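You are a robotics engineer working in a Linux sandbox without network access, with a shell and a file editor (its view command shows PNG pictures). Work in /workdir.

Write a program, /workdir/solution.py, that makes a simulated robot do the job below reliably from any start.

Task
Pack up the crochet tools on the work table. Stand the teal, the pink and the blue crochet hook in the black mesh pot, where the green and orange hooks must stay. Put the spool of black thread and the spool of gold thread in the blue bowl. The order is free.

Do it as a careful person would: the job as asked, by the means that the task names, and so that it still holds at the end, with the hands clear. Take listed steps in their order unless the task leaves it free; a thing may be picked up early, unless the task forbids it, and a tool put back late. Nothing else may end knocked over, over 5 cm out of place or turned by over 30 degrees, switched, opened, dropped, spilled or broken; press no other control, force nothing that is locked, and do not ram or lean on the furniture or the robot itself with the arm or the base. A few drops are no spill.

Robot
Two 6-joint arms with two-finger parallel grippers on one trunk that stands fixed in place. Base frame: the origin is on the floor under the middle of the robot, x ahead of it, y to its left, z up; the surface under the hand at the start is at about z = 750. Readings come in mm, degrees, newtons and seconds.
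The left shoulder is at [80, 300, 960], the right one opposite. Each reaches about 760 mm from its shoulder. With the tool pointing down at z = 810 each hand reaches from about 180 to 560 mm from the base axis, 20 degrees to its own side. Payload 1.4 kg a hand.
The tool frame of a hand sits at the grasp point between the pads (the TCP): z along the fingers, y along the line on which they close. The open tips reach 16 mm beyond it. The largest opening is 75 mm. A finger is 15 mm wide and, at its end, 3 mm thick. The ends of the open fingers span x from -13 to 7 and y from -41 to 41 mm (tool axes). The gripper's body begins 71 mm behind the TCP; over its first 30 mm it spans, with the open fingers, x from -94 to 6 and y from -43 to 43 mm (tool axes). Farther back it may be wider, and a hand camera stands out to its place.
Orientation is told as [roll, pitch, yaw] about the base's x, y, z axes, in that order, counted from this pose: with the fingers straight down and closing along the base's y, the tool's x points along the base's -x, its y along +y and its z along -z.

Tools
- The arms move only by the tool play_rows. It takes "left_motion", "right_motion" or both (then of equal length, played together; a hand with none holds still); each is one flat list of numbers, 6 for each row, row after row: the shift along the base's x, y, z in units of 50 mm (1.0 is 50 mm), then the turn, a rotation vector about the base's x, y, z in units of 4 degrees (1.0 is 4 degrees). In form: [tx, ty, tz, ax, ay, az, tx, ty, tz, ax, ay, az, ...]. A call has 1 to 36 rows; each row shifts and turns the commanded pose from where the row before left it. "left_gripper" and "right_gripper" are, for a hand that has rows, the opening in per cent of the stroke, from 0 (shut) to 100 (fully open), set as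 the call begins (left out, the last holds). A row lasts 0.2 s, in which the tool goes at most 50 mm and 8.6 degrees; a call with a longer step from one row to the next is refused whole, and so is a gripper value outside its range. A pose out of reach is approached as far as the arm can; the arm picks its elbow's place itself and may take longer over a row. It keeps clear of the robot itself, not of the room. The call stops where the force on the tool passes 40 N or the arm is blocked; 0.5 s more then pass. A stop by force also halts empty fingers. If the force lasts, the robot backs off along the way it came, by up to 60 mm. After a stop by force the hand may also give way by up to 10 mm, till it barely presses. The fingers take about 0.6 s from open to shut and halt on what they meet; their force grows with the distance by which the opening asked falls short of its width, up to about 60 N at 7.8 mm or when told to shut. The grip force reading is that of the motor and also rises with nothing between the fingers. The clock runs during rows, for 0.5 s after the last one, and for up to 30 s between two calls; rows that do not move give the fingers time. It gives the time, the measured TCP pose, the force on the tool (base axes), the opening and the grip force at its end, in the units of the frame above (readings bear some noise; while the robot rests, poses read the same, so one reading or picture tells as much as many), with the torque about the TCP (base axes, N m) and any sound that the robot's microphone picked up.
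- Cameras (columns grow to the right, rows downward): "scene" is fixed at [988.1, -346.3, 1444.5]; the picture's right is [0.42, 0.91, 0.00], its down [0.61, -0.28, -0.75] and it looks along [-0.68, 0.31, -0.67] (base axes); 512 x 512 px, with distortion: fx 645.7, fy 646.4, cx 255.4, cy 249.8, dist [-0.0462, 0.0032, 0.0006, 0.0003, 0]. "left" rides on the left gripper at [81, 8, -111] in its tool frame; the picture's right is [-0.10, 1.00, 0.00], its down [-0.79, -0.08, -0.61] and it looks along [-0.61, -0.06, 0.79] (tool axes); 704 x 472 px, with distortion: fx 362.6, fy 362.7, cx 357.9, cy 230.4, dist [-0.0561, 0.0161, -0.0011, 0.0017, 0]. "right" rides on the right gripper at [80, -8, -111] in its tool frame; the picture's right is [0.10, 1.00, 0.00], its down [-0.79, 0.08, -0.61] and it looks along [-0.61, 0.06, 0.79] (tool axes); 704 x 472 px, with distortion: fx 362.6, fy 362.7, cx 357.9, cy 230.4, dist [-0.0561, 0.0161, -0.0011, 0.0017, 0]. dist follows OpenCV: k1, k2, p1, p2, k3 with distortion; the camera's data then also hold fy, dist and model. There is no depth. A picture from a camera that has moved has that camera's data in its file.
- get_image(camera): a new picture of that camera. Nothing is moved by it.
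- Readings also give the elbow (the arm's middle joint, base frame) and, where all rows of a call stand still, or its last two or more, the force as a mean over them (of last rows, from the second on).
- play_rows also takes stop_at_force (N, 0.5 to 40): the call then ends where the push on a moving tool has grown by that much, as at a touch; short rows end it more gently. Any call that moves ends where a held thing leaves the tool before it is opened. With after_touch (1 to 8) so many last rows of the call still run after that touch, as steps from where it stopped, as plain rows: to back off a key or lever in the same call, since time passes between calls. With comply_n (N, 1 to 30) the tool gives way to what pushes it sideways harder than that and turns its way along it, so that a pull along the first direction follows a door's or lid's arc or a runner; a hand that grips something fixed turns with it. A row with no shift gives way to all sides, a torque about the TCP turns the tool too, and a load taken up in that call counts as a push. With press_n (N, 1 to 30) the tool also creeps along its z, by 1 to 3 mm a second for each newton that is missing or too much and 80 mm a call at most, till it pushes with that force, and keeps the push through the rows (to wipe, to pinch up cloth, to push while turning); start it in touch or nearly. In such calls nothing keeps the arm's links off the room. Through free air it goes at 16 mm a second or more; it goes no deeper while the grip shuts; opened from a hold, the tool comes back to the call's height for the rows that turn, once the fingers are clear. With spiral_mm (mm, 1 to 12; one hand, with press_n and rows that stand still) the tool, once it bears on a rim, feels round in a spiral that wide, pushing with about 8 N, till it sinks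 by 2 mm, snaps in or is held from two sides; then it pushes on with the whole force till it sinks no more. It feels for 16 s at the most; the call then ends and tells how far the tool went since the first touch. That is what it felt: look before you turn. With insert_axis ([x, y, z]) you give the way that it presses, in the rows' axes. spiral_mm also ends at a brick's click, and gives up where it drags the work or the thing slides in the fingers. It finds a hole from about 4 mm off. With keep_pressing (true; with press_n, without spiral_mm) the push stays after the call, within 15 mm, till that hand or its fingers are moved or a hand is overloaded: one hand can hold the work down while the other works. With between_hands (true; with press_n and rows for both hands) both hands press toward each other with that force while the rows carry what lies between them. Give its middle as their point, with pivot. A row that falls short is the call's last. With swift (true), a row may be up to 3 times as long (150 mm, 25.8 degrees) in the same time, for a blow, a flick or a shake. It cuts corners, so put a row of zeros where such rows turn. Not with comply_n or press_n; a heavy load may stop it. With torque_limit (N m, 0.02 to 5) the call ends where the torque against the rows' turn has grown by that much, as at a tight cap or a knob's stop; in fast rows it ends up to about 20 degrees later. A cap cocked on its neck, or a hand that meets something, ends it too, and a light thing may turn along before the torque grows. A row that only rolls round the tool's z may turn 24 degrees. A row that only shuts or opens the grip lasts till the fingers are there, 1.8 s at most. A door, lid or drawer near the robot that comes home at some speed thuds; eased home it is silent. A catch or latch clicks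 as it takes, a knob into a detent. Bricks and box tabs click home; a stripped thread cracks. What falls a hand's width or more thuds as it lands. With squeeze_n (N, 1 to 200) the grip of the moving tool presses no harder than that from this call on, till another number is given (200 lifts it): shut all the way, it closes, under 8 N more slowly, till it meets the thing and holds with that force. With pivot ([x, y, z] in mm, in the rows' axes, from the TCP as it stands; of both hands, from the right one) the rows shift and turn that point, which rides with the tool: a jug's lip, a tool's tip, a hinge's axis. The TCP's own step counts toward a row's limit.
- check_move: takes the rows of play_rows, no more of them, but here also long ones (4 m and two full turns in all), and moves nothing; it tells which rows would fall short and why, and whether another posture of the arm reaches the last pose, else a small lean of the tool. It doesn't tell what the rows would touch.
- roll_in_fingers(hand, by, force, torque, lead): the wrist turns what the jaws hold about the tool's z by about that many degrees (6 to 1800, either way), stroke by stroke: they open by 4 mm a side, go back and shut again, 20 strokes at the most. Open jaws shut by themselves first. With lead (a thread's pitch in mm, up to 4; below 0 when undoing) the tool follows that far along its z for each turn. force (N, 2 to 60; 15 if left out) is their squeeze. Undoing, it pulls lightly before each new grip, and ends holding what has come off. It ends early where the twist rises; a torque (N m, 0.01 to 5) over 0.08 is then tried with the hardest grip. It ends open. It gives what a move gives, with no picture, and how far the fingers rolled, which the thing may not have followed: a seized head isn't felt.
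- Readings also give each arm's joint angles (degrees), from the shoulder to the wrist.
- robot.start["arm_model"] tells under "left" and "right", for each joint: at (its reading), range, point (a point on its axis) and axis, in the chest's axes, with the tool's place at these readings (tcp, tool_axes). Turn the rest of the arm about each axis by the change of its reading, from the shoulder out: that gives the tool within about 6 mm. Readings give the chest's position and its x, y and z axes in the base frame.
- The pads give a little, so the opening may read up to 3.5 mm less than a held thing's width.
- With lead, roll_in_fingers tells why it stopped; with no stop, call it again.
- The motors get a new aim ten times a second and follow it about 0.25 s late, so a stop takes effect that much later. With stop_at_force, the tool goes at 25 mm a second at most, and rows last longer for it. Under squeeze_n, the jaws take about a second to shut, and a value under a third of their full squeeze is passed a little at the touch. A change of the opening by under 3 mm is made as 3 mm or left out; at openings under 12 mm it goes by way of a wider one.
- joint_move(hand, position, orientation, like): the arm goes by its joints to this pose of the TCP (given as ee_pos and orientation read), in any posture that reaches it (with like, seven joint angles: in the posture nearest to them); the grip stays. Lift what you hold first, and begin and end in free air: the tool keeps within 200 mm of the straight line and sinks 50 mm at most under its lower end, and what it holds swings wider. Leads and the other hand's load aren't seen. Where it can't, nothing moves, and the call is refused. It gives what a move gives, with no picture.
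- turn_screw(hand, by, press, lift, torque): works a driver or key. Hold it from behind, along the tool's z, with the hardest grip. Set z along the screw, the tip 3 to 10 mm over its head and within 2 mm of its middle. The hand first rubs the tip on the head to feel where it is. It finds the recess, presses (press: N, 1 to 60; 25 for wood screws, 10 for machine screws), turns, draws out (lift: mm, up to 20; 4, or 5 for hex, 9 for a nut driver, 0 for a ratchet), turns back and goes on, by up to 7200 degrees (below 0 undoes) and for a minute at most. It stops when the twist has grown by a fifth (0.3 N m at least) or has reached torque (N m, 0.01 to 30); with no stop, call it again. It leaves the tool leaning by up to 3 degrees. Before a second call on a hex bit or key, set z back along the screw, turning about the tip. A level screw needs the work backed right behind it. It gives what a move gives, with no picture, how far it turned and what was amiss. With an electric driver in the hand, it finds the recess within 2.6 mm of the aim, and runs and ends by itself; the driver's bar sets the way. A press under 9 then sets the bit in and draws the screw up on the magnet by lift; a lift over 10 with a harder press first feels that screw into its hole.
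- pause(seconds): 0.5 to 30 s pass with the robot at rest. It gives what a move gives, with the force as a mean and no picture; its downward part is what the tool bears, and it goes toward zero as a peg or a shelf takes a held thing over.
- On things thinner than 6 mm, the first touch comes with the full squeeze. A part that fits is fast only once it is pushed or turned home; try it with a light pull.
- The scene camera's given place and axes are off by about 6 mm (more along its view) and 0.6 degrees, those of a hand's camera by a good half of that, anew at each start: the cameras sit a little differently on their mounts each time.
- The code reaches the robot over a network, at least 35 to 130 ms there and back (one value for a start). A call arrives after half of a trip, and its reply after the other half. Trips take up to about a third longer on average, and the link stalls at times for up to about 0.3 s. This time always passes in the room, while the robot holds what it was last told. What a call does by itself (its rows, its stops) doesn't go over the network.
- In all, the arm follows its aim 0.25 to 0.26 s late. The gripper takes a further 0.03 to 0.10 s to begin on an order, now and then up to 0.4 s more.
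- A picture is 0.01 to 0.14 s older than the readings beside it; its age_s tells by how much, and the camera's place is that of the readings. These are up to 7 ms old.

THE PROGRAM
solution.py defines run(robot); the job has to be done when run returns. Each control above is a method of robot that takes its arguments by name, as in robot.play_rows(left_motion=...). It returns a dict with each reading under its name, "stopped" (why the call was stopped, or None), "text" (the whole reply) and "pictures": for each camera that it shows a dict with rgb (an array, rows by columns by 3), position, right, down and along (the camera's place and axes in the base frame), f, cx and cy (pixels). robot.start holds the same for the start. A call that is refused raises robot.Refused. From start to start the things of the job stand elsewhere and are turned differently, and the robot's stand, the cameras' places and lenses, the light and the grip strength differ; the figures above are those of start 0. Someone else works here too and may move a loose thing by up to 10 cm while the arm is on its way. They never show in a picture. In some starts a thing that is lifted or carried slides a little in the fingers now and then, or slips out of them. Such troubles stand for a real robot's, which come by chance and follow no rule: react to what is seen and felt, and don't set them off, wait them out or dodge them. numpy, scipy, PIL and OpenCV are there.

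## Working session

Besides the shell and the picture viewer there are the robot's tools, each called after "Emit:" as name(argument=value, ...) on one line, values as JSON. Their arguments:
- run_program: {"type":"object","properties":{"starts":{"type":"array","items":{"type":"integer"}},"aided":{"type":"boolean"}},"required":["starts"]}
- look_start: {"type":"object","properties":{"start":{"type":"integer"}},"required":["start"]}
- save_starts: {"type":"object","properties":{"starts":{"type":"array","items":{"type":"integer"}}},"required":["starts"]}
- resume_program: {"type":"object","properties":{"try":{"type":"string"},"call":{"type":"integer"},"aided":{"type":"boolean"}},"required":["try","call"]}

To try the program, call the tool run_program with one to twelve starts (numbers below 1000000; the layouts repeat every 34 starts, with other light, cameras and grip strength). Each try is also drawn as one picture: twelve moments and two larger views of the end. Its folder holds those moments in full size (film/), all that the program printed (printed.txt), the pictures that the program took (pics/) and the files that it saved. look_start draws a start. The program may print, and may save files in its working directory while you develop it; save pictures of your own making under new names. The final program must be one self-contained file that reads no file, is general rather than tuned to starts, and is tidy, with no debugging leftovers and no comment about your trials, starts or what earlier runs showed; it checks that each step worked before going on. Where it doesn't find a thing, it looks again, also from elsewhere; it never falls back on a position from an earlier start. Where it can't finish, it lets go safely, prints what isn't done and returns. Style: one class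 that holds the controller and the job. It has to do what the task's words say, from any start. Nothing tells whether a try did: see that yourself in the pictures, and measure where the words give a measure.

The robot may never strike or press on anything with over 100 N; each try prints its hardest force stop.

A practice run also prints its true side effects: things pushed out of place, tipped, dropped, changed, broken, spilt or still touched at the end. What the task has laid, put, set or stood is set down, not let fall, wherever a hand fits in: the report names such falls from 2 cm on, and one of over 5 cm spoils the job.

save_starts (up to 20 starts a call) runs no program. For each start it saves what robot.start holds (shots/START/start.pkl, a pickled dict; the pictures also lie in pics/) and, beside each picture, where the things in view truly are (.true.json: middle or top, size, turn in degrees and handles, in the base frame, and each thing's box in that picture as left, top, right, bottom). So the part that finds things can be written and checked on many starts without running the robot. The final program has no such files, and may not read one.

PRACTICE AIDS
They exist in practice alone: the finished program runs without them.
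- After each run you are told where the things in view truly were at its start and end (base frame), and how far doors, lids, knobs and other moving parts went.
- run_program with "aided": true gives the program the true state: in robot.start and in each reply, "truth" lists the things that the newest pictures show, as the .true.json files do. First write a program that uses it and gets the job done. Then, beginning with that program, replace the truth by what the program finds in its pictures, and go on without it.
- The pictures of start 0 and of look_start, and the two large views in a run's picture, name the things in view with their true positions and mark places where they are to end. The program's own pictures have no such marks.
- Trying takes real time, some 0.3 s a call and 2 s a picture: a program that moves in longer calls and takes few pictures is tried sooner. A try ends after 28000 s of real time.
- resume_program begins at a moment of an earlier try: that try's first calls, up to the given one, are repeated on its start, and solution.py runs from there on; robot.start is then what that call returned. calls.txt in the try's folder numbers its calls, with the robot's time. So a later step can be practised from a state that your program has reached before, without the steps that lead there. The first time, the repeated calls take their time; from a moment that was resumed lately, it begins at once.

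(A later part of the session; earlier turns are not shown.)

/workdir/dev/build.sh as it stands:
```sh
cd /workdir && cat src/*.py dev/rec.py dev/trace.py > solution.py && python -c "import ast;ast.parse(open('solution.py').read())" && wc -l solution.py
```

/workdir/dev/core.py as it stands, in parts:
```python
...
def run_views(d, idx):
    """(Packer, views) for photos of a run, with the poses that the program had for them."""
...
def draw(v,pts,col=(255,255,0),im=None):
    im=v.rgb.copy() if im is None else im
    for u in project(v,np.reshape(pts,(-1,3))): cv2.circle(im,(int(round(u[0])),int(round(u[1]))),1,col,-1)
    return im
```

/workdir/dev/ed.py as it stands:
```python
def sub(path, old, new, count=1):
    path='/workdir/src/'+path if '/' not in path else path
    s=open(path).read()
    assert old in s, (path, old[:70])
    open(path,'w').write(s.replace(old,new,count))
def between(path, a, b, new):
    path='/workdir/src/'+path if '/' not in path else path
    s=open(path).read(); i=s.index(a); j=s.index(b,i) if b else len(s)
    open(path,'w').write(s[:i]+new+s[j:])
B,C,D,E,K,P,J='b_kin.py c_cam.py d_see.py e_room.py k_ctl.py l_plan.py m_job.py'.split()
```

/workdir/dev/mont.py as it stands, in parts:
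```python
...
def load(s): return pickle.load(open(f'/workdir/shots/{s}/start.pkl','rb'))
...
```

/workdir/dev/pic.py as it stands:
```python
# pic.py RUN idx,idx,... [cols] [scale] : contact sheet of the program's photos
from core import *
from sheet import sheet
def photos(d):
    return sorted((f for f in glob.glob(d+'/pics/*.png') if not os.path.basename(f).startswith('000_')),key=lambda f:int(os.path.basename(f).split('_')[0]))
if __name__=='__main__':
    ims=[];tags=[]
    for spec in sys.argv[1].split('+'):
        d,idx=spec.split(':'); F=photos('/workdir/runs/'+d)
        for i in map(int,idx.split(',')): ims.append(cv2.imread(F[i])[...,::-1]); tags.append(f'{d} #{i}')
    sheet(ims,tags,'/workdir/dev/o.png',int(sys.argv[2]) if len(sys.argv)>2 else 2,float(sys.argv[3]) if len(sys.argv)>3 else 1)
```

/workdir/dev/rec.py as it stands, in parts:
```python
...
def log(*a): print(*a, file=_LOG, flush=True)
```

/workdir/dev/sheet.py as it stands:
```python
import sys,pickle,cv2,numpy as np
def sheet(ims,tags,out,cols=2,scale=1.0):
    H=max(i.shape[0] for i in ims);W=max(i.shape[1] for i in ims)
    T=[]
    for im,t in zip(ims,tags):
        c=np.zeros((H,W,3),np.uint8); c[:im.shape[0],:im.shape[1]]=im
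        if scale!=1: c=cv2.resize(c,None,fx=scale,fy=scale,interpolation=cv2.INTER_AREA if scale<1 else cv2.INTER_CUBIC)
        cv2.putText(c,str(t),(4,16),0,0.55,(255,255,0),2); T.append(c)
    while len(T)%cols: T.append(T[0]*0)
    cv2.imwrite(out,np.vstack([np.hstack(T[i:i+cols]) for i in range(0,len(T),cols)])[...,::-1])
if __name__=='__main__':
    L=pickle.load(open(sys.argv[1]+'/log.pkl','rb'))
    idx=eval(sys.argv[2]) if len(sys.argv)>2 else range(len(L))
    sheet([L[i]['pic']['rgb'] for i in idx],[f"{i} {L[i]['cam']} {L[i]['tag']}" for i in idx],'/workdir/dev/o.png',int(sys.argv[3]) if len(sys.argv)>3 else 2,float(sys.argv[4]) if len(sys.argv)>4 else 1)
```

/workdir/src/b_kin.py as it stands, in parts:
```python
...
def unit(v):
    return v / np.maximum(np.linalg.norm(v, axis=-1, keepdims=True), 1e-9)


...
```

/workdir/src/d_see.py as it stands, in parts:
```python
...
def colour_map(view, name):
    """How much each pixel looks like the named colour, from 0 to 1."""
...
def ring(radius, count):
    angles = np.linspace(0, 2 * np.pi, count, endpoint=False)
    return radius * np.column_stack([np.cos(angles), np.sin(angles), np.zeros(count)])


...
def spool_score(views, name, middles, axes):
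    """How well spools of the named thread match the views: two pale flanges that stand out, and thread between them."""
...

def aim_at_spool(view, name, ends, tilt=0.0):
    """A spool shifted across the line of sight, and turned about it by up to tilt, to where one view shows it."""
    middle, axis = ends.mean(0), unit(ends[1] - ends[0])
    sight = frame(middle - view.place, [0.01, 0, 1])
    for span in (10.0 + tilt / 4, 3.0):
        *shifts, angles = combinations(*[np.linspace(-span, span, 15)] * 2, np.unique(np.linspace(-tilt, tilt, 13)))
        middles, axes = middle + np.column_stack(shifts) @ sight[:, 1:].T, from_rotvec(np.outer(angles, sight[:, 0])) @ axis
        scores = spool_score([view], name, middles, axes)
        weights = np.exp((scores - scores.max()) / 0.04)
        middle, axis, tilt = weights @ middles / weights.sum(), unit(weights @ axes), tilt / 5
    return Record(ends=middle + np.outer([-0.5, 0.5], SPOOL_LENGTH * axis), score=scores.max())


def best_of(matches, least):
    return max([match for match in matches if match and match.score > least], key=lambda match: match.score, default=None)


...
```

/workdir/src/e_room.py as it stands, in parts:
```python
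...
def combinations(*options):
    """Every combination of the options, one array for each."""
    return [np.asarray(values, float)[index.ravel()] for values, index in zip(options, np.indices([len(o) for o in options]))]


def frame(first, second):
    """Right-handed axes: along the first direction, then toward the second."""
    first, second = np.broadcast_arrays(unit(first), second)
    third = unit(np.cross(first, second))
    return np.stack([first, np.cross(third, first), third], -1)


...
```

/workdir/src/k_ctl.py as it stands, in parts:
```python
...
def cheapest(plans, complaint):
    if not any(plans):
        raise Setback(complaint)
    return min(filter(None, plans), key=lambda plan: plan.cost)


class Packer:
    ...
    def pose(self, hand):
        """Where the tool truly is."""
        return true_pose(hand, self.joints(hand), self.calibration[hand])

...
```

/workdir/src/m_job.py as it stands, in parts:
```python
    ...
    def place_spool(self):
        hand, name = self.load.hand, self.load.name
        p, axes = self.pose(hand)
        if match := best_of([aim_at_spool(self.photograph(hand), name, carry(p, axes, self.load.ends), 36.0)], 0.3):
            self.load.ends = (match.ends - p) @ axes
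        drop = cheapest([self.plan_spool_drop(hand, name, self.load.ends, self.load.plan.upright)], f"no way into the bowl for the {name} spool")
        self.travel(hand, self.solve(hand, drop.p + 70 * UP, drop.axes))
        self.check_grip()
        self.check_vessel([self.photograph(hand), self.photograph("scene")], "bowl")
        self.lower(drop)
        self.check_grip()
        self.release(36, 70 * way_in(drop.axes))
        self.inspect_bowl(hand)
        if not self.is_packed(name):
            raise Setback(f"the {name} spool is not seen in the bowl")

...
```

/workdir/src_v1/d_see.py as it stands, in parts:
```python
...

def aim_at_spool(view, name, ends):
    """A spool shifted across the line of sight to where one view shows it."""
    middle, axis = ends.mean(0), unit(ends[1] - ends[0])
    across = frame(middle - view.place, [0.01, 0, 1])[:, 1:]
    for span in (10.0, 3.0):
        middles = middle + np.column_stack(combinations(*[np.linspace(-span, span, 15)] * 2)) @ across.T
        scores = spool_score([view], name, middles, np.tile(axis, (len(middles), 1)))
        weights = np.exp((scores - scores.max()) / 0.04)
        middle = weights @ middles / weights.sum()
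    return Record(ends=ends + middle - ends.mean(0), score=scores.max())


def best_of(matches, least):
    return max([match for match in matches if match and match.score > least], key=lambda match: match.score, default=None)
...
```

```bash
cd /workdir; for s in 31 12 7; do sed -n '/take_spool/,$p' runs/019_start$s/log.txt | grep -v find_hook | cut -c1-190 | sed '/recover/,$d' | head -34; done; cd dev; python pic.py 019_start31:15,16,17+019_start12:15,16+019_start7:15,16,17,18 3 0.7
```

```text
[35] take_spool black
 plan_spool_pick left black -> <left p[764.7,37.4,801.] hd-24 pit72 yt23 c11.7 opening=46.00>
 plan_spool_pick right black -> None
 plan_spool_drop left black [39.7,-21.7,26.3,-9.,0.,9.] True -> <left p[572.1,-26.8,807.4] hd-34 pit69 yt21 c2.6 ends=[576.6,-35.4,756.,579.7,-36.,812.]>
 [35] approach black <left p[764.7,37.4,801.] hd-24 pit72 yt23 c13.0 opening=46.00>
  [36] set_opening left 60 -> at[331.1,340.,984.4] err[1.2,0.,-0.6] rot0.2 w60.0 g0 F[2.4,-0.8,0.3]
  [37] travel left -> at[759.,29.4,853.1] err[-0.8,-0.2,4.1] rot0.1 w60.0 g0 F[-8.9,5.,1.4]
  [39] settle left 3.00 2 -> at[760.3,29.3,847.4] err[0.5,-0.2,-1.6] rot0.1 w60.0 g0 F[6.8,-3.2,0.1]
  [40] photo #15 left
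  aim_at_spool black [773.4,29.6,750.,773.4,29.6,806.] -> <ends=[774.1,30.5,750.,774.1,30.5,806.] score=0.47>
  plan_spool_pick left black -> <left p[765.4,38.2,801.] hd-24 pit72 yt23 c11.9 opening=46.00>
 approach black <left p[764.7,37.4,801.] hd-24 pit72 yt23 c13.0 opening=46.00> -> <left p[765.4,38.2,801.] hd-24 pit72 yt23 c11.9 opening=46.00>
 [40] grasp black <left p[765.4,38.2,801.] hd-24 pit72 yt23 c11.9 opening=46.00>
  [41] set_opening left 46.00 -> at[760.,29.5,846.7] err[0.2,-0.1,-2.3] rot0.2 w46.1 g0 F[4.,-1.8,0.6]
  [42] glide left [760.5,30.3,823.1] -> at[759.4,30.4,823.4] err[-1.1,0.1,0.4] rot0.3 w46.1 g0 F[-8.3,2.,1.8]
  [43] glide left [762.9,34.2,812.] -> at[764.2,32.9,814.2] err[1.3,-1.3,2.2] rot0.4 w46.1 g0 F[-8.,3.4,3.]
  [44] glide left [765.4,38.2,801.] -> at[765.1,39.1,799.3] err[-0.2,0.9,-1.6] rot0.2 w46.1 g0 F[-9.1,2.4,3.2]
  [45] photo #16 left
  [46] set_opening left 0 7 -> at[766.9,37.5,802.8] err[1.6,-0.7,1.9] rot0.7 w17.9 g23 F[0.1,-0.9,1.1]
  [47] glide left [765.4,38.2,871.] -> at[764.9,39.6,860.] err[-0.4,1.4,-10.9] rot1.0 w17.9 g23 F[4.6,-1.8,-3.7]
take_spool black -> True
[47] place_spool 
 [48] photo #17 left
 aim_at_spool black [772.8,32.2,808.9,773.7,31.7,864.9] 36.00 -> <ends=[762.1,19.1,796.4,786.6,44.2,840.] score=0.62>
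 plan_spool_drop left black [45.2,-42.,26.1,17.3,6.5,23.5] True -> <left p[519.1,-56.7,828.8] hd-19 pit81 yt54 c6.7 ends=[538.8,-49.4,765.2,546.1,-47.,820.7]>
!!! [49] play: the left arm's move was cut short (stopped in row 11 (left hand): the held thing left the tool; the commanded pose is now the measured one)
[35] take_spool black
 plan_spool_pick left black -> None
 plan_spool_pick right black -> <right p[781.6,-41.,802.3] hd33 pit76 yt-46 c18.6 opening=46.00>
 plan_spool_drop right black [27.4,40.4,22.5,-9.,-0.,9.] True -> <right p[612.5,-74.8,813.9] hd24 pit69 yt-41 c5.9 ends=[612.2,-64.6,761.1,619.7,-64.6,816.6]>
 [35] approach black <right p[781.6,-41.,802.3] hd33 pit76 yt-46 c21.6 opening=46.00>
  [36] set_opening right 60 -> at[331.1,-339.9,984.9] err[1.1,0.1,-0.1] rot0.3 w60.0 g0 F[3.6,-1.,1.6]
  [37] travel right -> at[768.,-30.5,847.6] err[-0.6,-1.,2.7] rot0.1 w60.0 g0 F[-8.,-2.8,2.7]
  [38] photo #15 right
  aim_at_spool black [786.5,-29.8,750.,786.5,-29.8,806.] -> <ends=[785.6,-29.6,749.1,785.6,-29.6,805.1] score=0.51>
  plan_spool_pick right black -> <right p[780.8,-40.8,802.3] hd33 pit76 yt-46 c18.0 opening=46.00>
 approach black <right p[781.6,-41.,802.3] hd33 pit76 yt-46 c21.6 opening=46.00> -> <right p[780.8,-40.8,802.3] hd33 pit76 yt-46 c18.0 opening=46.00>
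 [38] grasp black <right p[780.8,-40.8,802.3] hd33 pit76 yt-46 c18.0 opening=46.00>
  [39] set_opening right 46.00 -> at[768.4,-30.8,847.8] err[-0.3,-1.3,2.9] rot0.1 w46.1 g0 F[-2.7,-1.3,1.]
  [40] glide right [767.8,-29.4,819.] -> at[768.9,-29.1,818.4] err[1.1,0.2,-0.5] rot0.2 w46.1 g0 F[-10.7,-4.1,3.6]
  [41] glide right [774.3,-35.1,810.6] -> at[774.7,-34.,813.4] err[0.4,1.1,2.8] rot0.4 w46.1 g0 F[-6.5,-2.,2.4]
  [42] glide right [780.8,-40.8,802.3] -> at[781.1,-39.9,802.6] err[0.3,0.9,0.4] rot0.7 w46.1 g0 F[-9.3,-4.2,2.9]
  [43] photo #16 right
  [44] set_opening right 0 7 -> at[783.9,-39.8,809.9] err[3.1,1.,7.6] rot1.9 w3.6 g24 F[-8.1,-2.8,3.6]
!!! [44] check_grip: the black spool is not between the fingers
[35] take_spool black
 plan_spool_pick left black -> None
 plan_spool_pick right black -> <right p[752.3,-33.3,801.5] hd14 pit72 yt30 c16.7 opening=34.00>
 plan_spool_drop right black [36.2,-28.2,26.3,-9.,0.,9.] True -> <right p[568.9,-102.9,808.8] hd20 pit66 yt27 c3.4 ends=[576.3,-106.8,756.5,581.2,-103.2,812.2]>
 [35] approach black <right p[752.3,-33.3,801.5] hd14 pit72 yt30 c18.4 opening=34.00>
  [36] set_opening right 60 -> at[329.6,-339.4,986.2] err[-0.3,0.6,1.2] rot0.1 w60.0 g0 F[1.,0.1,-0.9]
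  [37] travel right -> at[753.6,-43.3,856.1] err[0.8,2.1,7.9] rot0.4 w60.0 g0 F[-8.6,-3.5,1.6]
  [38] settle right 3.00 2 -> at[752.3,-44.8,846.5] err[-0.5,0.5,-1.7] rot0.1 w60.0 g0 F[-0.5,0.,1.4]
  [39] photo #15 right
  aim_at_spool black [764.,-35.3,750.,764.,-35.3,806.] -> <ends=[764.2,-36.8,750.7,764.2,-36.8,806.7] score=0.51>
  plan_spool_pick right black -> <right p[752.5,-34.7,801.5] hd13 pit72 yt30 c15.8 opening=34.00>
 approach black <right p[752.3,-33.3,801.5] hd14 pit72 yt30 c18.4 opening=34.00> -> <right p[752.5,-34.7,801.5] hd13 pit72 yt30 c15.8 opening=34.00>
 [39] grasp black <right p[752.5,-34.7,801.5] hd13 pit72 yt30 c15.8 opening=34.00>
  [40] set_opening right 34.00 -> at[752.1,-45.9,844.9] err[-0.8,-0.6,-3.2] rot0.3 w34.0 g0 F[-1.,0.4,0.9]
  [41] glide right [753.1,-46.8,822.3] -> at[752.5,-47.3,823.] err[-0.5,-0.5,0.8] rot0.4 w34.0 g0 F[-3.3,-1.2,1.9]
  [42] glide right [752.8,-40.8,811.9] -> at[753.4,-41.9,810.1] err[0.6,-1.2,-1.7] rot0.2 w34.0 g0 F[-7.5,-3.,2.5]
  [43] glide right [752.5,-34.7,801.5] -> at[752.6,-35.,803.2] err[0.1,-0.2,1.8] rot0.5 w34.0 g0 F[-3.6,-1.7,1.6]
  [44] photo #16 right
  [45] set_opening right 0 7 -> at[756.,-38.2,807.3] err[3.5,-3.4,5.8] rot1.4 w19.0 g22 F[-4.2,-2.8,2.2]
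  [46] glide right [752.5,-34.7,871.5] -> at[753.3,-34.8,865.9] err[0.8,-0.,-5.5] rot0.6 w19.0 g21 F[5.,1.2,-2.]
take_spool black -> True
[46] place_spool 
 [47] photo #17 right
 aim_at_spool black [764.8,-37.,814.4,765.,-37.,870.4] 36.00 -> <ends=[764.9,-37.,809.9,765.9,-30.2,865.5] score=0.10>
 plan_spool_drop right black [36.2,-28.2,26.3,-9.,0.,9.] True -> <right p[568.9,-102.9,808.8] hd20 pit66 yt27 c3.4 ends=[576.3,-106.8,756.5,581.2,-103.2,812.2]>
 [48] travel right -> at[566.8,-102.8,874.1] err[-2.1,0.1,-4.6] rot0.8 w19.0 g21 F[5.6,2.4,-2.7]
 [49] photo #18 right
 [50] photo #19 scene
 fit_rim bowl [566.6,-112.,796.] [0.4,0.,0.,-1.,0.9,-0.] -> <centre=[567.6,-113.6,798.1] score=0.71>
 fit_rim bowl [566.6,-112.,796.] [-0.1,1.,0.7,0.1,0.7,-0.] -> <centre=[565.9,-111.3,796.7] score=0.77>
 [51] glide right [568.9,-102.9,832.8] -> at[570.1,-101.6,836.6] err[1.2,1.3,3.9] rot0.4 w19.0 g21 F[1.5,1.,0.7]
 [52] glide right [568.9,-102.9,820.8] -> at[568.8,-103.5,821.8] err[-0.1,-0.6,1.1] rot0.2 w19.0 g21 F[-0.2,-0.2,2.1]
 [53] glide right [568.9,-102.9,808.8] -> at[571.,-104.4,813.] err[2.1,-1.5,4.3] rot0.5 w19.0 g21 F[-3.2,-0.9,3.2]
 [53] release 36 [4.,-31.9,62.2]
```

View /workdir/dev/o.png

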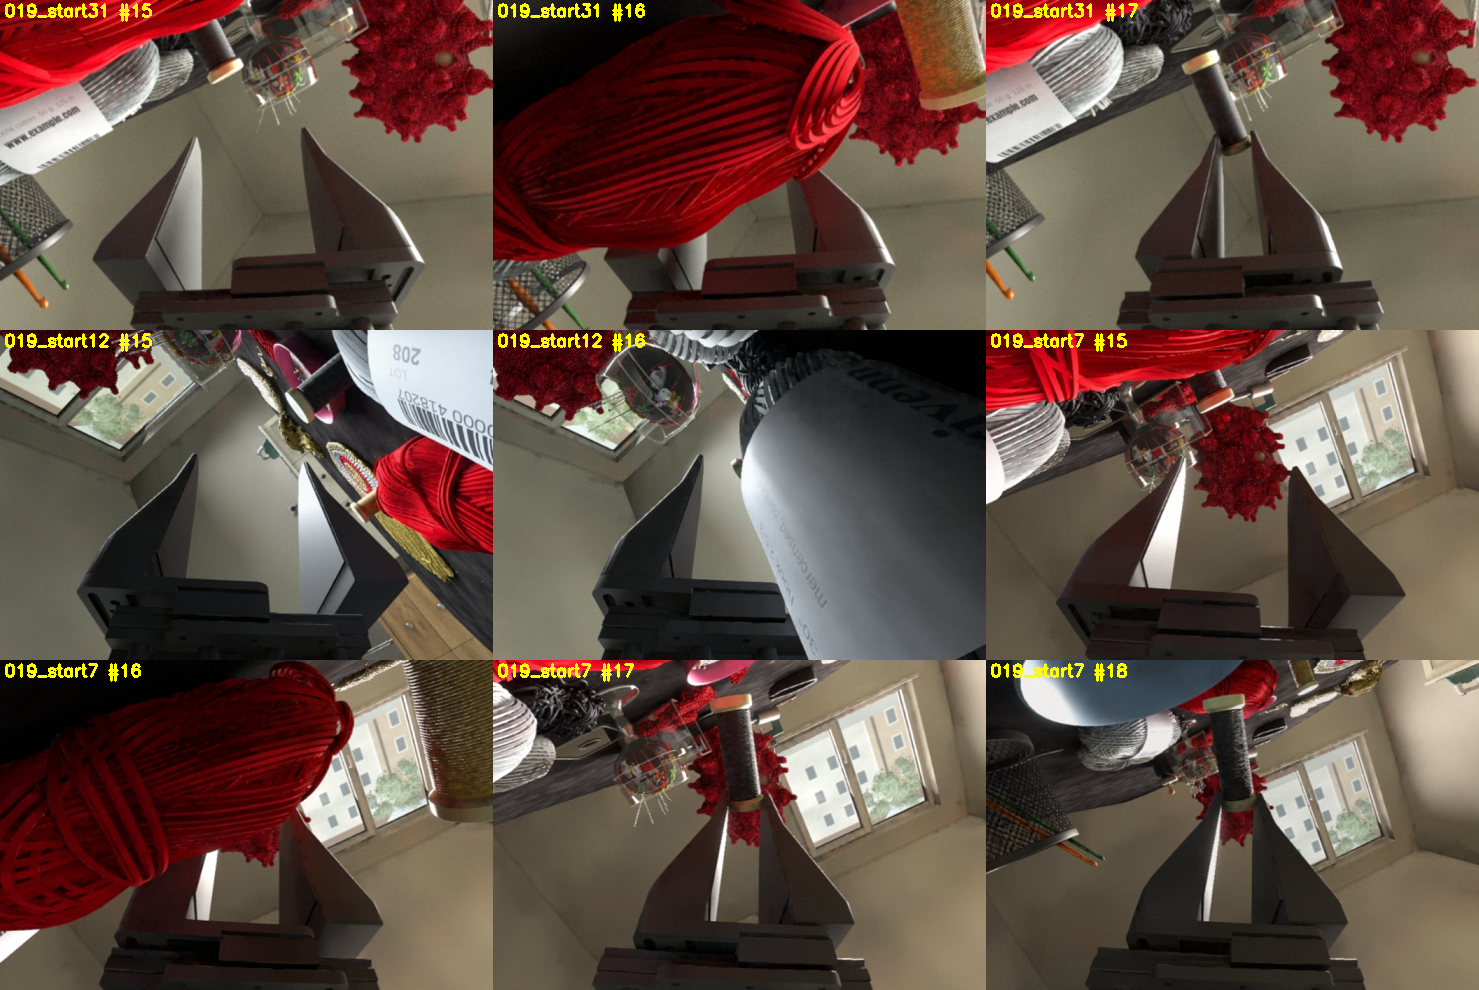

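```bash
cd /workdir/dev; cat > t21.py <<'EOF'
from core import *
from sheet import sheet
import re
ims=[];tags=[]
for d in sys.argv[1:]:
    L=open(f'/workdir/runs/{d}/log.txt').read().split('\n')
    for k,l in enumerate(L):
        mm=re.search(r'aim_at_spool (\w+) (\[.*?\]) 36',l)
        if not mm: continue
        i=int(re.search(r'photo #(\d+)',L[k-1]).group(1)); e=np.array(eval(mm.group(2))).reshape(2,3); n=mm.group(1)
        m,(v,)=run_views(d,[i]); r=aim_at_spool(v,n,e,36.0)
        def rims(e): return (e[:,None]+ring(10,16)@frame(e[1]-e[0],[0.01,0,1])[:,[1,2,0]].T)
        im=v.rgb.copy(); im[v.hidden>0]=im[v.hidden>0]//2+np.array([0,60,0],np.uint8)
        im=draw(v,rims(e),(255,0,255),im); im=draw(v,rims(r.ends),(255,255,0),im)
        w=np.dstack([colour_map(v,'white'),colour_map(v,n),0*colour_map(v,n)])
        ims+=[im[:300,200:520],(255*w[:300,200:520]).astype(np.uint8)]; tags+=[f'{d} {i} {r.score:.2f}','']
sheet(ims,tags,'o.png',4,1.2)
EOF
python t21.py 019_start31 019_start7 019_start8 016_start8
```

```text
(no output)
```

View /workdir/dev/o.png

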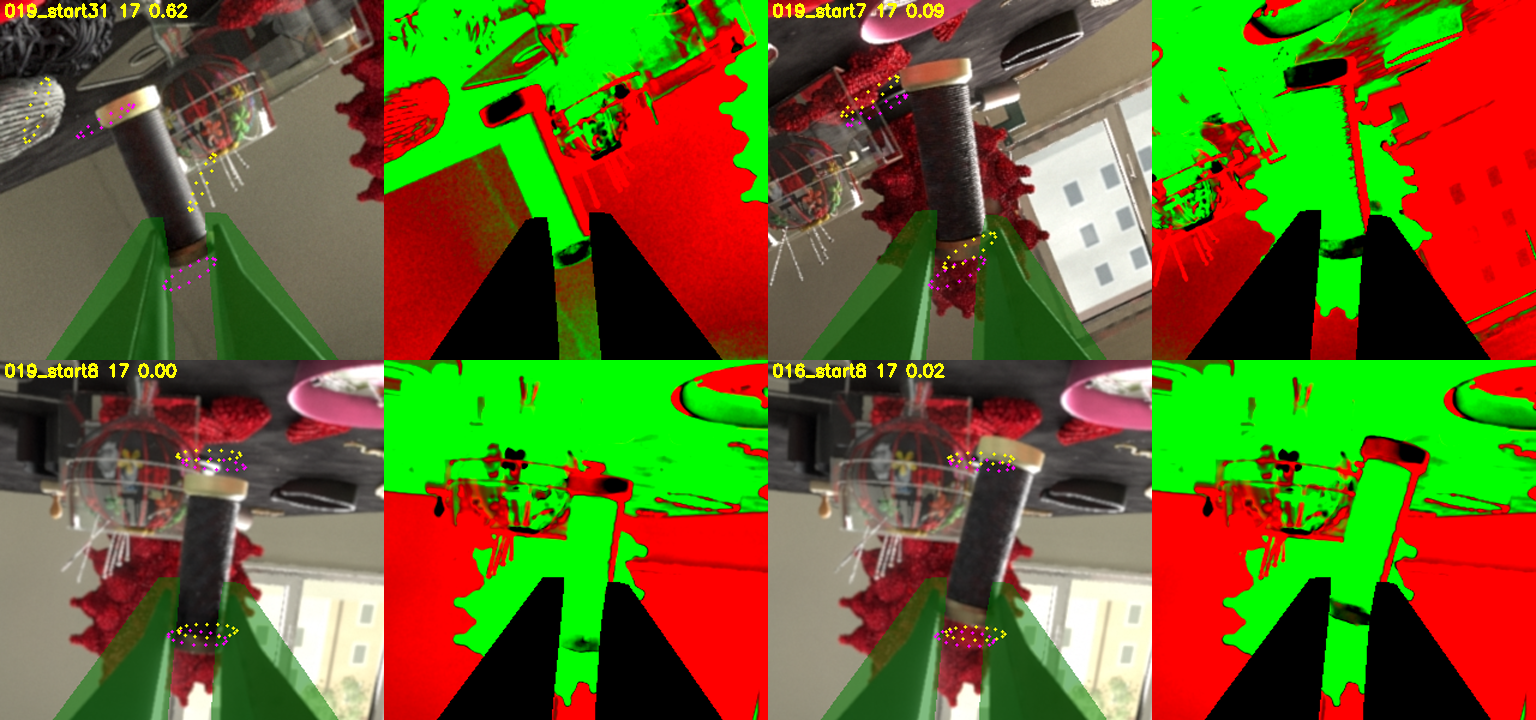

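```bash
cd /workdir; sed -n 43,50p runs/019_start31/calls.txt | cut -c1-150; cat > solution.py <<'EOF'
def run(robot):
    for n in (25,):
        r = robot.play_rows(left_motion=[0]*42, left_gripper=0, squeeze_n=n)
        print(r['left_gripper_width'], r['left_grip_force'], r['left_ee_pos'])
        r = robot.play_rows(left_motion=[0,0,0.2,0,0,0]*8)
        for i in range(8):
            if i % 2 == 0: robot.get_image(camera='left')
            r = robot.pause(seconds=2)
            print(r['left_gripper_width'], r['left_grip_force'], end=' | ')
EOF
```

```text
43 101.8 s play_rows
44 103.6 s play_rows
45 103.7 s get_image
46 107.0 s play_rows
47 109.8 s play_rows
48 109.8 s get_image
49 114.1 s play_rows
50 115.7 s play_rows
```

Emit:
resume_program(try="019_start31", call=45)

```text
start 31: the program ran to its end; ended at 130 s after 14 calls; force stops 0; side effects: spool black is still touched; picture: runs/020_start31/film.png
truly, at the start (base frame, mm): crochet hook middle [570.0, 174.0, 752.0], turned 90.0 degrees; hook pot middle [670.0, -170.0, 799.0], turned 0.0 degrees; crochet hook middle [466.0, 164.0, 752.0], turned 88.0 degrees; crochet hook middle [548.0, 57.0, 753.0], turned -10.0 degrees; thread spool middle [773.0, 25.0, 778.0], turned -84.0 degrees; sorting bowl middle [560.0, -40.0, 773.0], turned 0.0 degrees; thread spool middle [769.0, 127.0, 778.0], turned 114.0 degrees; crochet hook middle [661.0, -160.0, 817.0], turned 95.0 degrees; crochet hook middle [677.0, -159.0, 817.0], turned 96.0 degrees; wool needle middle [615.0, 90.0, 751.0], turned 158.0 degrees; fringed eye patch middle [746.0, 329.0, 752.0], its own corners [[631.0, 276.0, 752.0], [828.0, 224.0, 752.0], [865.0, 366.0, 752.0], [673.0, 441.0, 752.0]], 100%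 lying open; yarn end middle [742.0, -162.0, 751.0]; yarn skein middle [703.0, 59.0, 770.0]; banded yarn skein middle [712.0, -45.0, 774.0]
truly, at the end (base frame, mm): crochet hook middle [570.0, 174.0, 752.0], turned 90.0 degrees; hook pot middle [670.0, -170.0, 799.0], turned 0.0 degrees; crochet hook middle [466.0, 164.0, 752.0], turned 88.0 degrees; crochet hook middle [548.0, 57.0, 753.0], turned -10.0 degrees; thread spool middle [775.0, 30.0, 831.0], turned -65.0 degrees; sorting bowl middle [560.0, -40.0, 773.0], turned 0.0 degrees; thread spool middle [769.0, 127.0, 778.0], turned 114.0 degrees; yarn skein middle [703.0, 59.0, 770.0]; yarn tangle middle [810.0, -12.0, 762.0]; pincushion middle [866.0, 3.0, 816.0], turned -140.0 degrees; thread end middle [874.0, 9.0, 835.0]; sewing needle middle [866.0, -17.0, 845.0], turned -140.0 degrees; steel pin middle [874.0, -1.0, 842.0], turned -140.0 degrees; banded yarn skein middle [712.0, -45.0, 774.0]; steel pin middle [876.0, -7.0, 845.0], turned -140.0 degrees; stem glass middle [866.0, 3.0, 795.0], turned 0.0 degrees
17.9 23.5 [761.4, 34.3, 813.8]
17.9 22.8 | 17.9 22.5 | 17.9 22.3 | 17.9 22.4 | 17.9 22.2 | 17.9 22.4 | 17.9 22.8 | 17.9 22.0 |
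```

```bash
cd /workdir; ls runs/019_start31/film; cd dev; cat > t22.py <<'EOF'
from core import *
start,calls=pickle.load(open('/workdir/runs/019_start31/rec.pkl','rb'))
n,kw,r=calls[48]; rows=np.array(kw['left_motion']).reshape(-1,6); print(np.round(rows*[50,50,50,4,4,4],1)); print({k:v for k,v in r.items() if k.startswith('left') or k in('stopped','clock','sound')})
print(calls[47][0],calls[46][2]['left_ee_pos'],calls[46][2]['left_joint angles'])
EOF
python t22.py
```

```text
00_0s.png
01_10s.png
02_28s.png
03_39s.png
04_51s.png
05_92s.png
06_104s.png
07_122s.png
08_132s.png
09_150s.png
10_197s.png
11_202s.png
[[  0.9  -0.3  11.   -0.3  -0.8  -0. ]
 [  1.4  -0.5  22.   -0.6  -1.6   0. ]
 [ -5.5 -11.4  11.1   0.4  -1.3  -0.1]
 [ -6.6 -10.    8.1   0.9  -1.4  -0. ]
 [ -8.4 -10.8   9.1   1.   -1.6  -0. ]
 [-10.9 -11.7   0.6   1.4  -1.1  -0. ]
 [-13.6 -12.3   0.5   1.6  -1.3   0. ]
 [-17.  -12.6   0.6   1.8  -1.4   0. ]
 [-21.4 -12.5   0.7   2.   -1.6   0.1]
 [-25.9 -11.2   0.7   2.2  -1.8   0.1]
 [-28.2  -8.2   0.7   2.2  -1.8   0.2]
 [-29.7  -4.9   0.7   2.1  -1.7   0.2]
 [-30.8  -1.4   0.8   2.1  -1.7   0.2]
 [-31.    2.2  -5.1   2.4  -1.2   0.3]
 [-24.2   4.4 -17.1   2.9   0.    0.2]
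 [ -1.    1.1 -22.    1.8   1.5  -0. ]
 [ -0.7   0.8 -11.    0.9   0.7   0. ]
 [  0.    0.    0.    0.    0.    0. ]]
{'stopped': 'stopped in row 11 (left hand): the held thing left the tool; the commanded pose is now the measured one', 'clock': 114.1, 'left_ee_pos': [656.1, -57.0, 939.8], 'left_orientation': [76.8, -52.0, -102.4], 'left_wrist_force': [-1.0, 0.6, 0.0], 'left_torque': [-0.02, 0.01, -0.01], 'left_gripper_width': 0.0, 'left_grip_force': 27.7, 'left_joint angles': [36.1, 55.7, 0.0, 71.6, -28.9, 103.1, -35.4], 'left_elbow': [252.0, 159.9, 1109.1], "left joints allow a turn about the tool's z of": [80.0, -150.0]}
get_image [759.8, 36.7, 871.1] [21.0, 78.4, 0.0, 32.9, -4.5, 85.8, -23.0]
```

View /workdir/runs/019_start31/film.png

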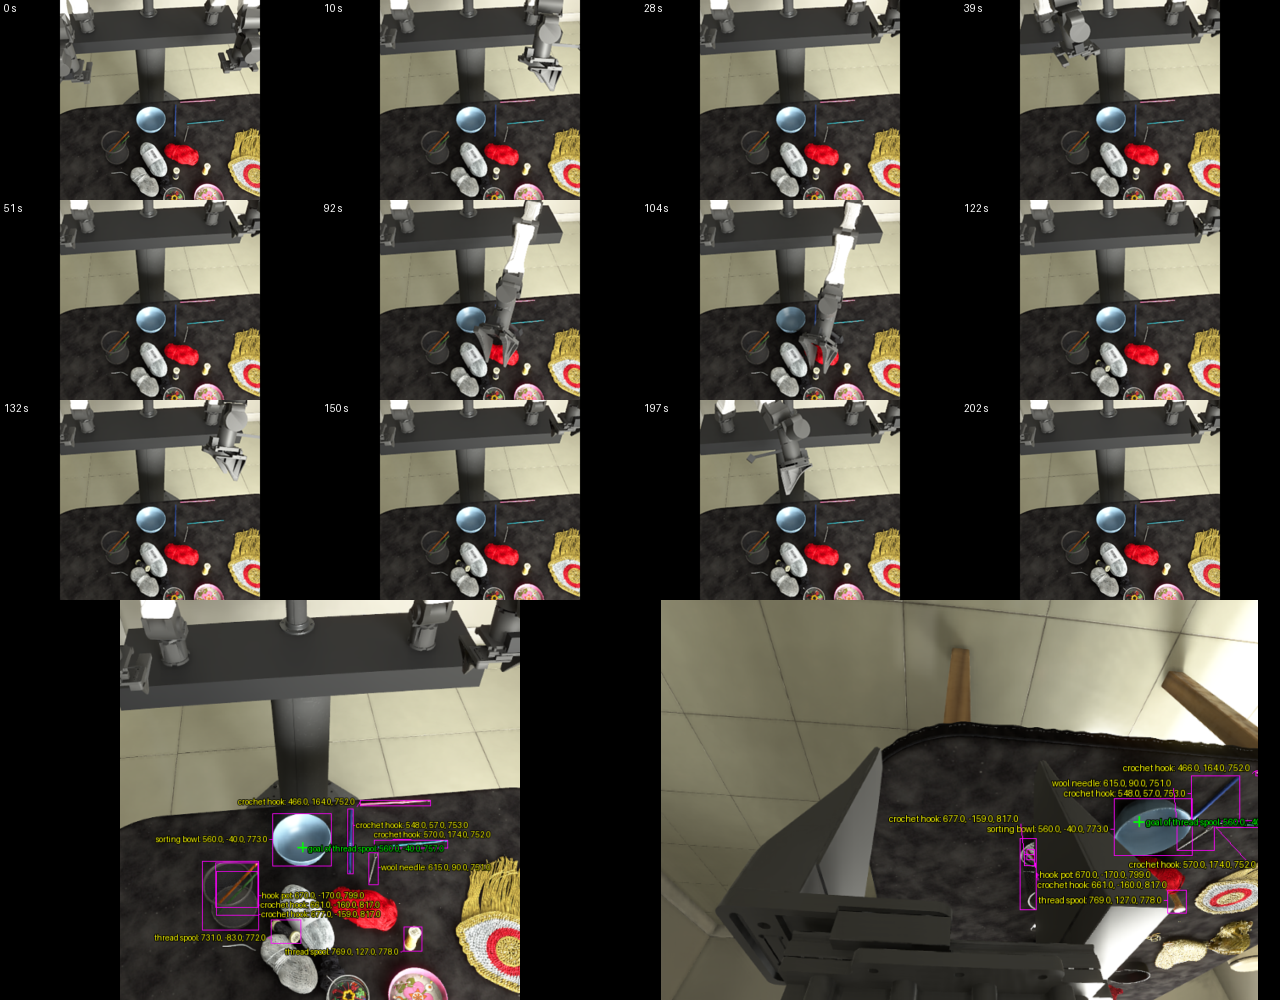

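```bash
cd /workdir; python - <<'EOF'
import pickle,numpy as np
start,calls=pickle.load(open('/workdir/runs/019_start31/rec.pkl','rb'))
rows=calls[48][1]['left_motion']
open('solution.py','w').write(f'''ROWS={rows!r}
def run(robot):
    for i in range(0, 16, 2):
        r = robot.play_rows(left_motion=ROWS[6*i:6*i+12])
        robot.get_image(camera='left')
        print(r['left_gripper_width'], r['stopped'], end=' | ')
''')
EOF
```

```text
(no output)
```

Emit:
resume_program(try="019_start31", call=48)

```text
start 31: the program ran to its end; ended at 118 s after 16 calls; force stops 0; side effects: spool black is still touched; picture: runs/021_start31/film.png
truly, at the start (base frame, mm): crochet hook middle [570.0, 174.0, 752.0], turned 90.0 degrees; hook pot middle [670.0, -170.0, 799.0], turned 0.0 degrees; crochet hook middle [466.0, 164.0, 752.0], turned 88.0 degrees; crochet hook middle [548.0, 57.0, 753.0], turned -10.0 degrees; thread spool middle [773.0, 25.0, 778.0], turned -84.0 degrees; sorting bowl middle [560.0, -40.0, 773.0], turned 0.0 degrees; thread spool middle [769.0, 127.0, 778.0], turned 114.0 degrees; crochet hook middle [661.0, -160.0, 817.0], turned 95.0 degrees; crochet hook middle [677.0, -159.0, 817.0], turned 96.0 degrees; wool needle middle [615.0, 90.0, 751.0], turned 158.0 degrees; fringed eye patch middle [746.0, 329.0, 752.0], its own corners [[631.0, 276.0, 752.0], [828.0, 224.0, 752.0], [865.0, 366.0, 752.0], [673.0, 441.0, 752.0]], 100% lying open; yarn end middle [742.0, -162.0, 751.0]; yarn skein middle [703.0, 59.0, 770.0]; banded yarn skein middle [712.0, -45.0, 774.0]
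truly, at the end (base frame, mm): crochet hook middle [570.0, 174.0, 752.0], turned 90.0 degrees; hook pot middle [670.0, -170.0, 799.0], turned 0.0 degrees; crochet hook middle [466.0, 164.0, 752.0], turned 88.0 degrees; crochet hook middle [548.0, 57.0, 753.0], turned -10.0 degrees; thread spool middle [542.0, -60.0, 895.0], turned -61.0 degrees; sorting bowl middle [560.0, -40.0, 773.0], turned 0.0 degrees; thread spool middle [769.0, 127.0, 778.0], turned 114.0 degrees; crochet hook middle [661.0, -160.0, 817.0], turned 95.0 degrees; crochet hook middle [677.0, -159.0, 817.0], turned 96.0 degrees; banded yarn skein middle [712.0, -45.0, 774.0]; wool needle middle [615.0, 90.0, 751.0], turned 158.0 degrees; yarn skein middle [703.0, 59.0, 770.0]; yarn end middle [742.0, -162.0, 751.0]; part-used yarn skein middle [786.0, -78.0, 769.0]; yarn tangle middle [810.0, -12.0, 762.0]; pincushion middle [866.0, 3.0, 816.0], turned -140.0 degrees
17.9 None | 17.9 None | 17.9 None | 17.9 None | 17.9 None | 17.9 None | 17.9 None | 17.9 None |
```

```bash
cd /workdir/dev; ls ../runs/021_start31/pics; python - <<'EOF'
from core import *
from sheet import sheet
F=sorted(glob.glob('/workdir/runs/021_start31/pics/*left.png'))[-9:]
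sheet([cv2.imread(f)[...,::-1][40:280,240:440] for f in F],[os.path.basename(f) for f in F],'o.png',5,1.4)
EOF
```

```text
064_left.json
064_left.png
066_left.json
066_left.png
068_left.json
068_left.png
070_left.json
070_left.png
072_left.json
072_left.png
074_left.json
074_left.png
077_left.json
077_left.png
079_left.json
079_left.png
081_left.json
081_left.png
```

View /workdir/dev/o.png

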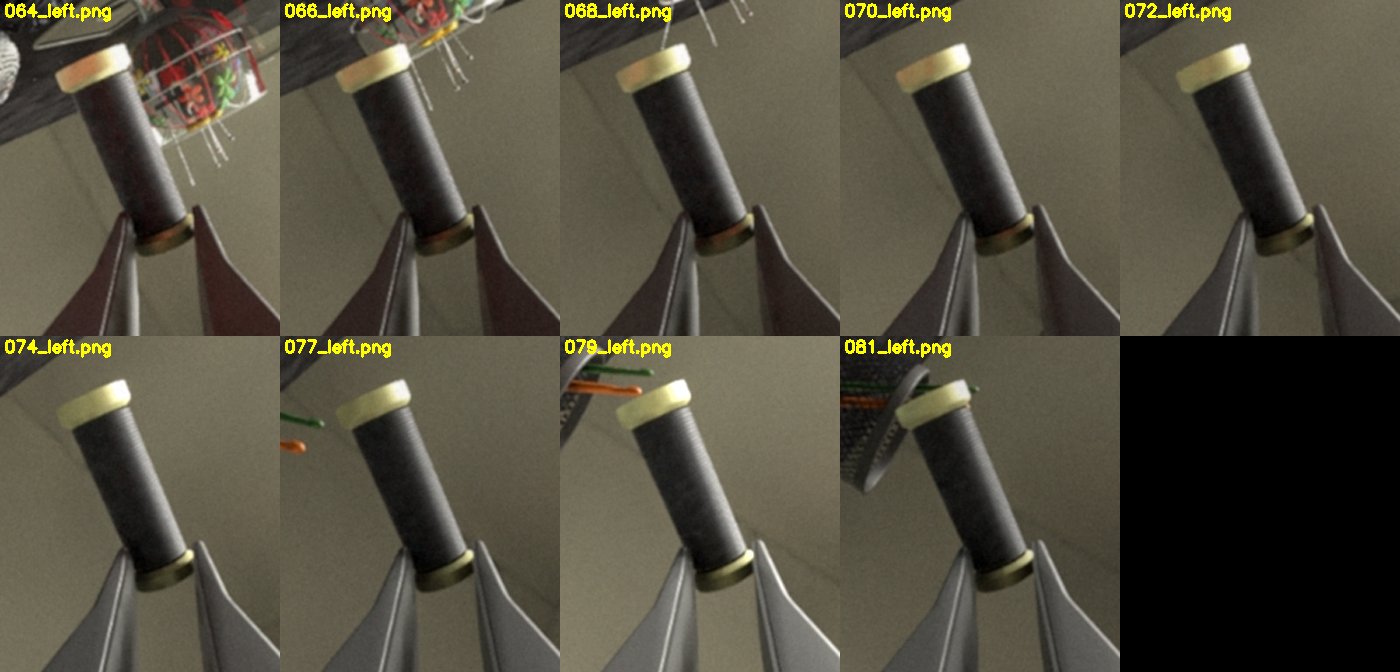

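```bash
cd /workdir/dev; cat > p3.py <<'EOF'
from ed import *
between(J,'''        p, axes = self.pose(hand)
        if match := best_of([aim_at_spool''','        drop = cheapest(','')
between(D,'def aim_at_spool','def best_of','''def aim_at_spool(view, name, ends):
    """A spool shifted across the line of sight to where one view shows it."""
    middle, axis = ends.mean(0), unit(ends[1:] - ends[:1])
    across = frame(middle - view.place, [0.01, 0, 1])[:, 1:]
    for span in (10.0, 3.0):
        middles = middle + np.column_stack(combinations(*[np.linspace(-span, span, 15)] * 2)) @ across.T
        scores = spool_score([view], name, middles, np.repeat(axis, len(middles), 0))
        weights = np.exp((scores - scores.max()) / 0.04)
        middle = weights @ middles / weights.sum()
    return Record(ends=ends + middle - ends.mean(0), score=scores.max())


''')
EOF
python p3.py; sh build.sh
```

```text
1803 solution.py
```

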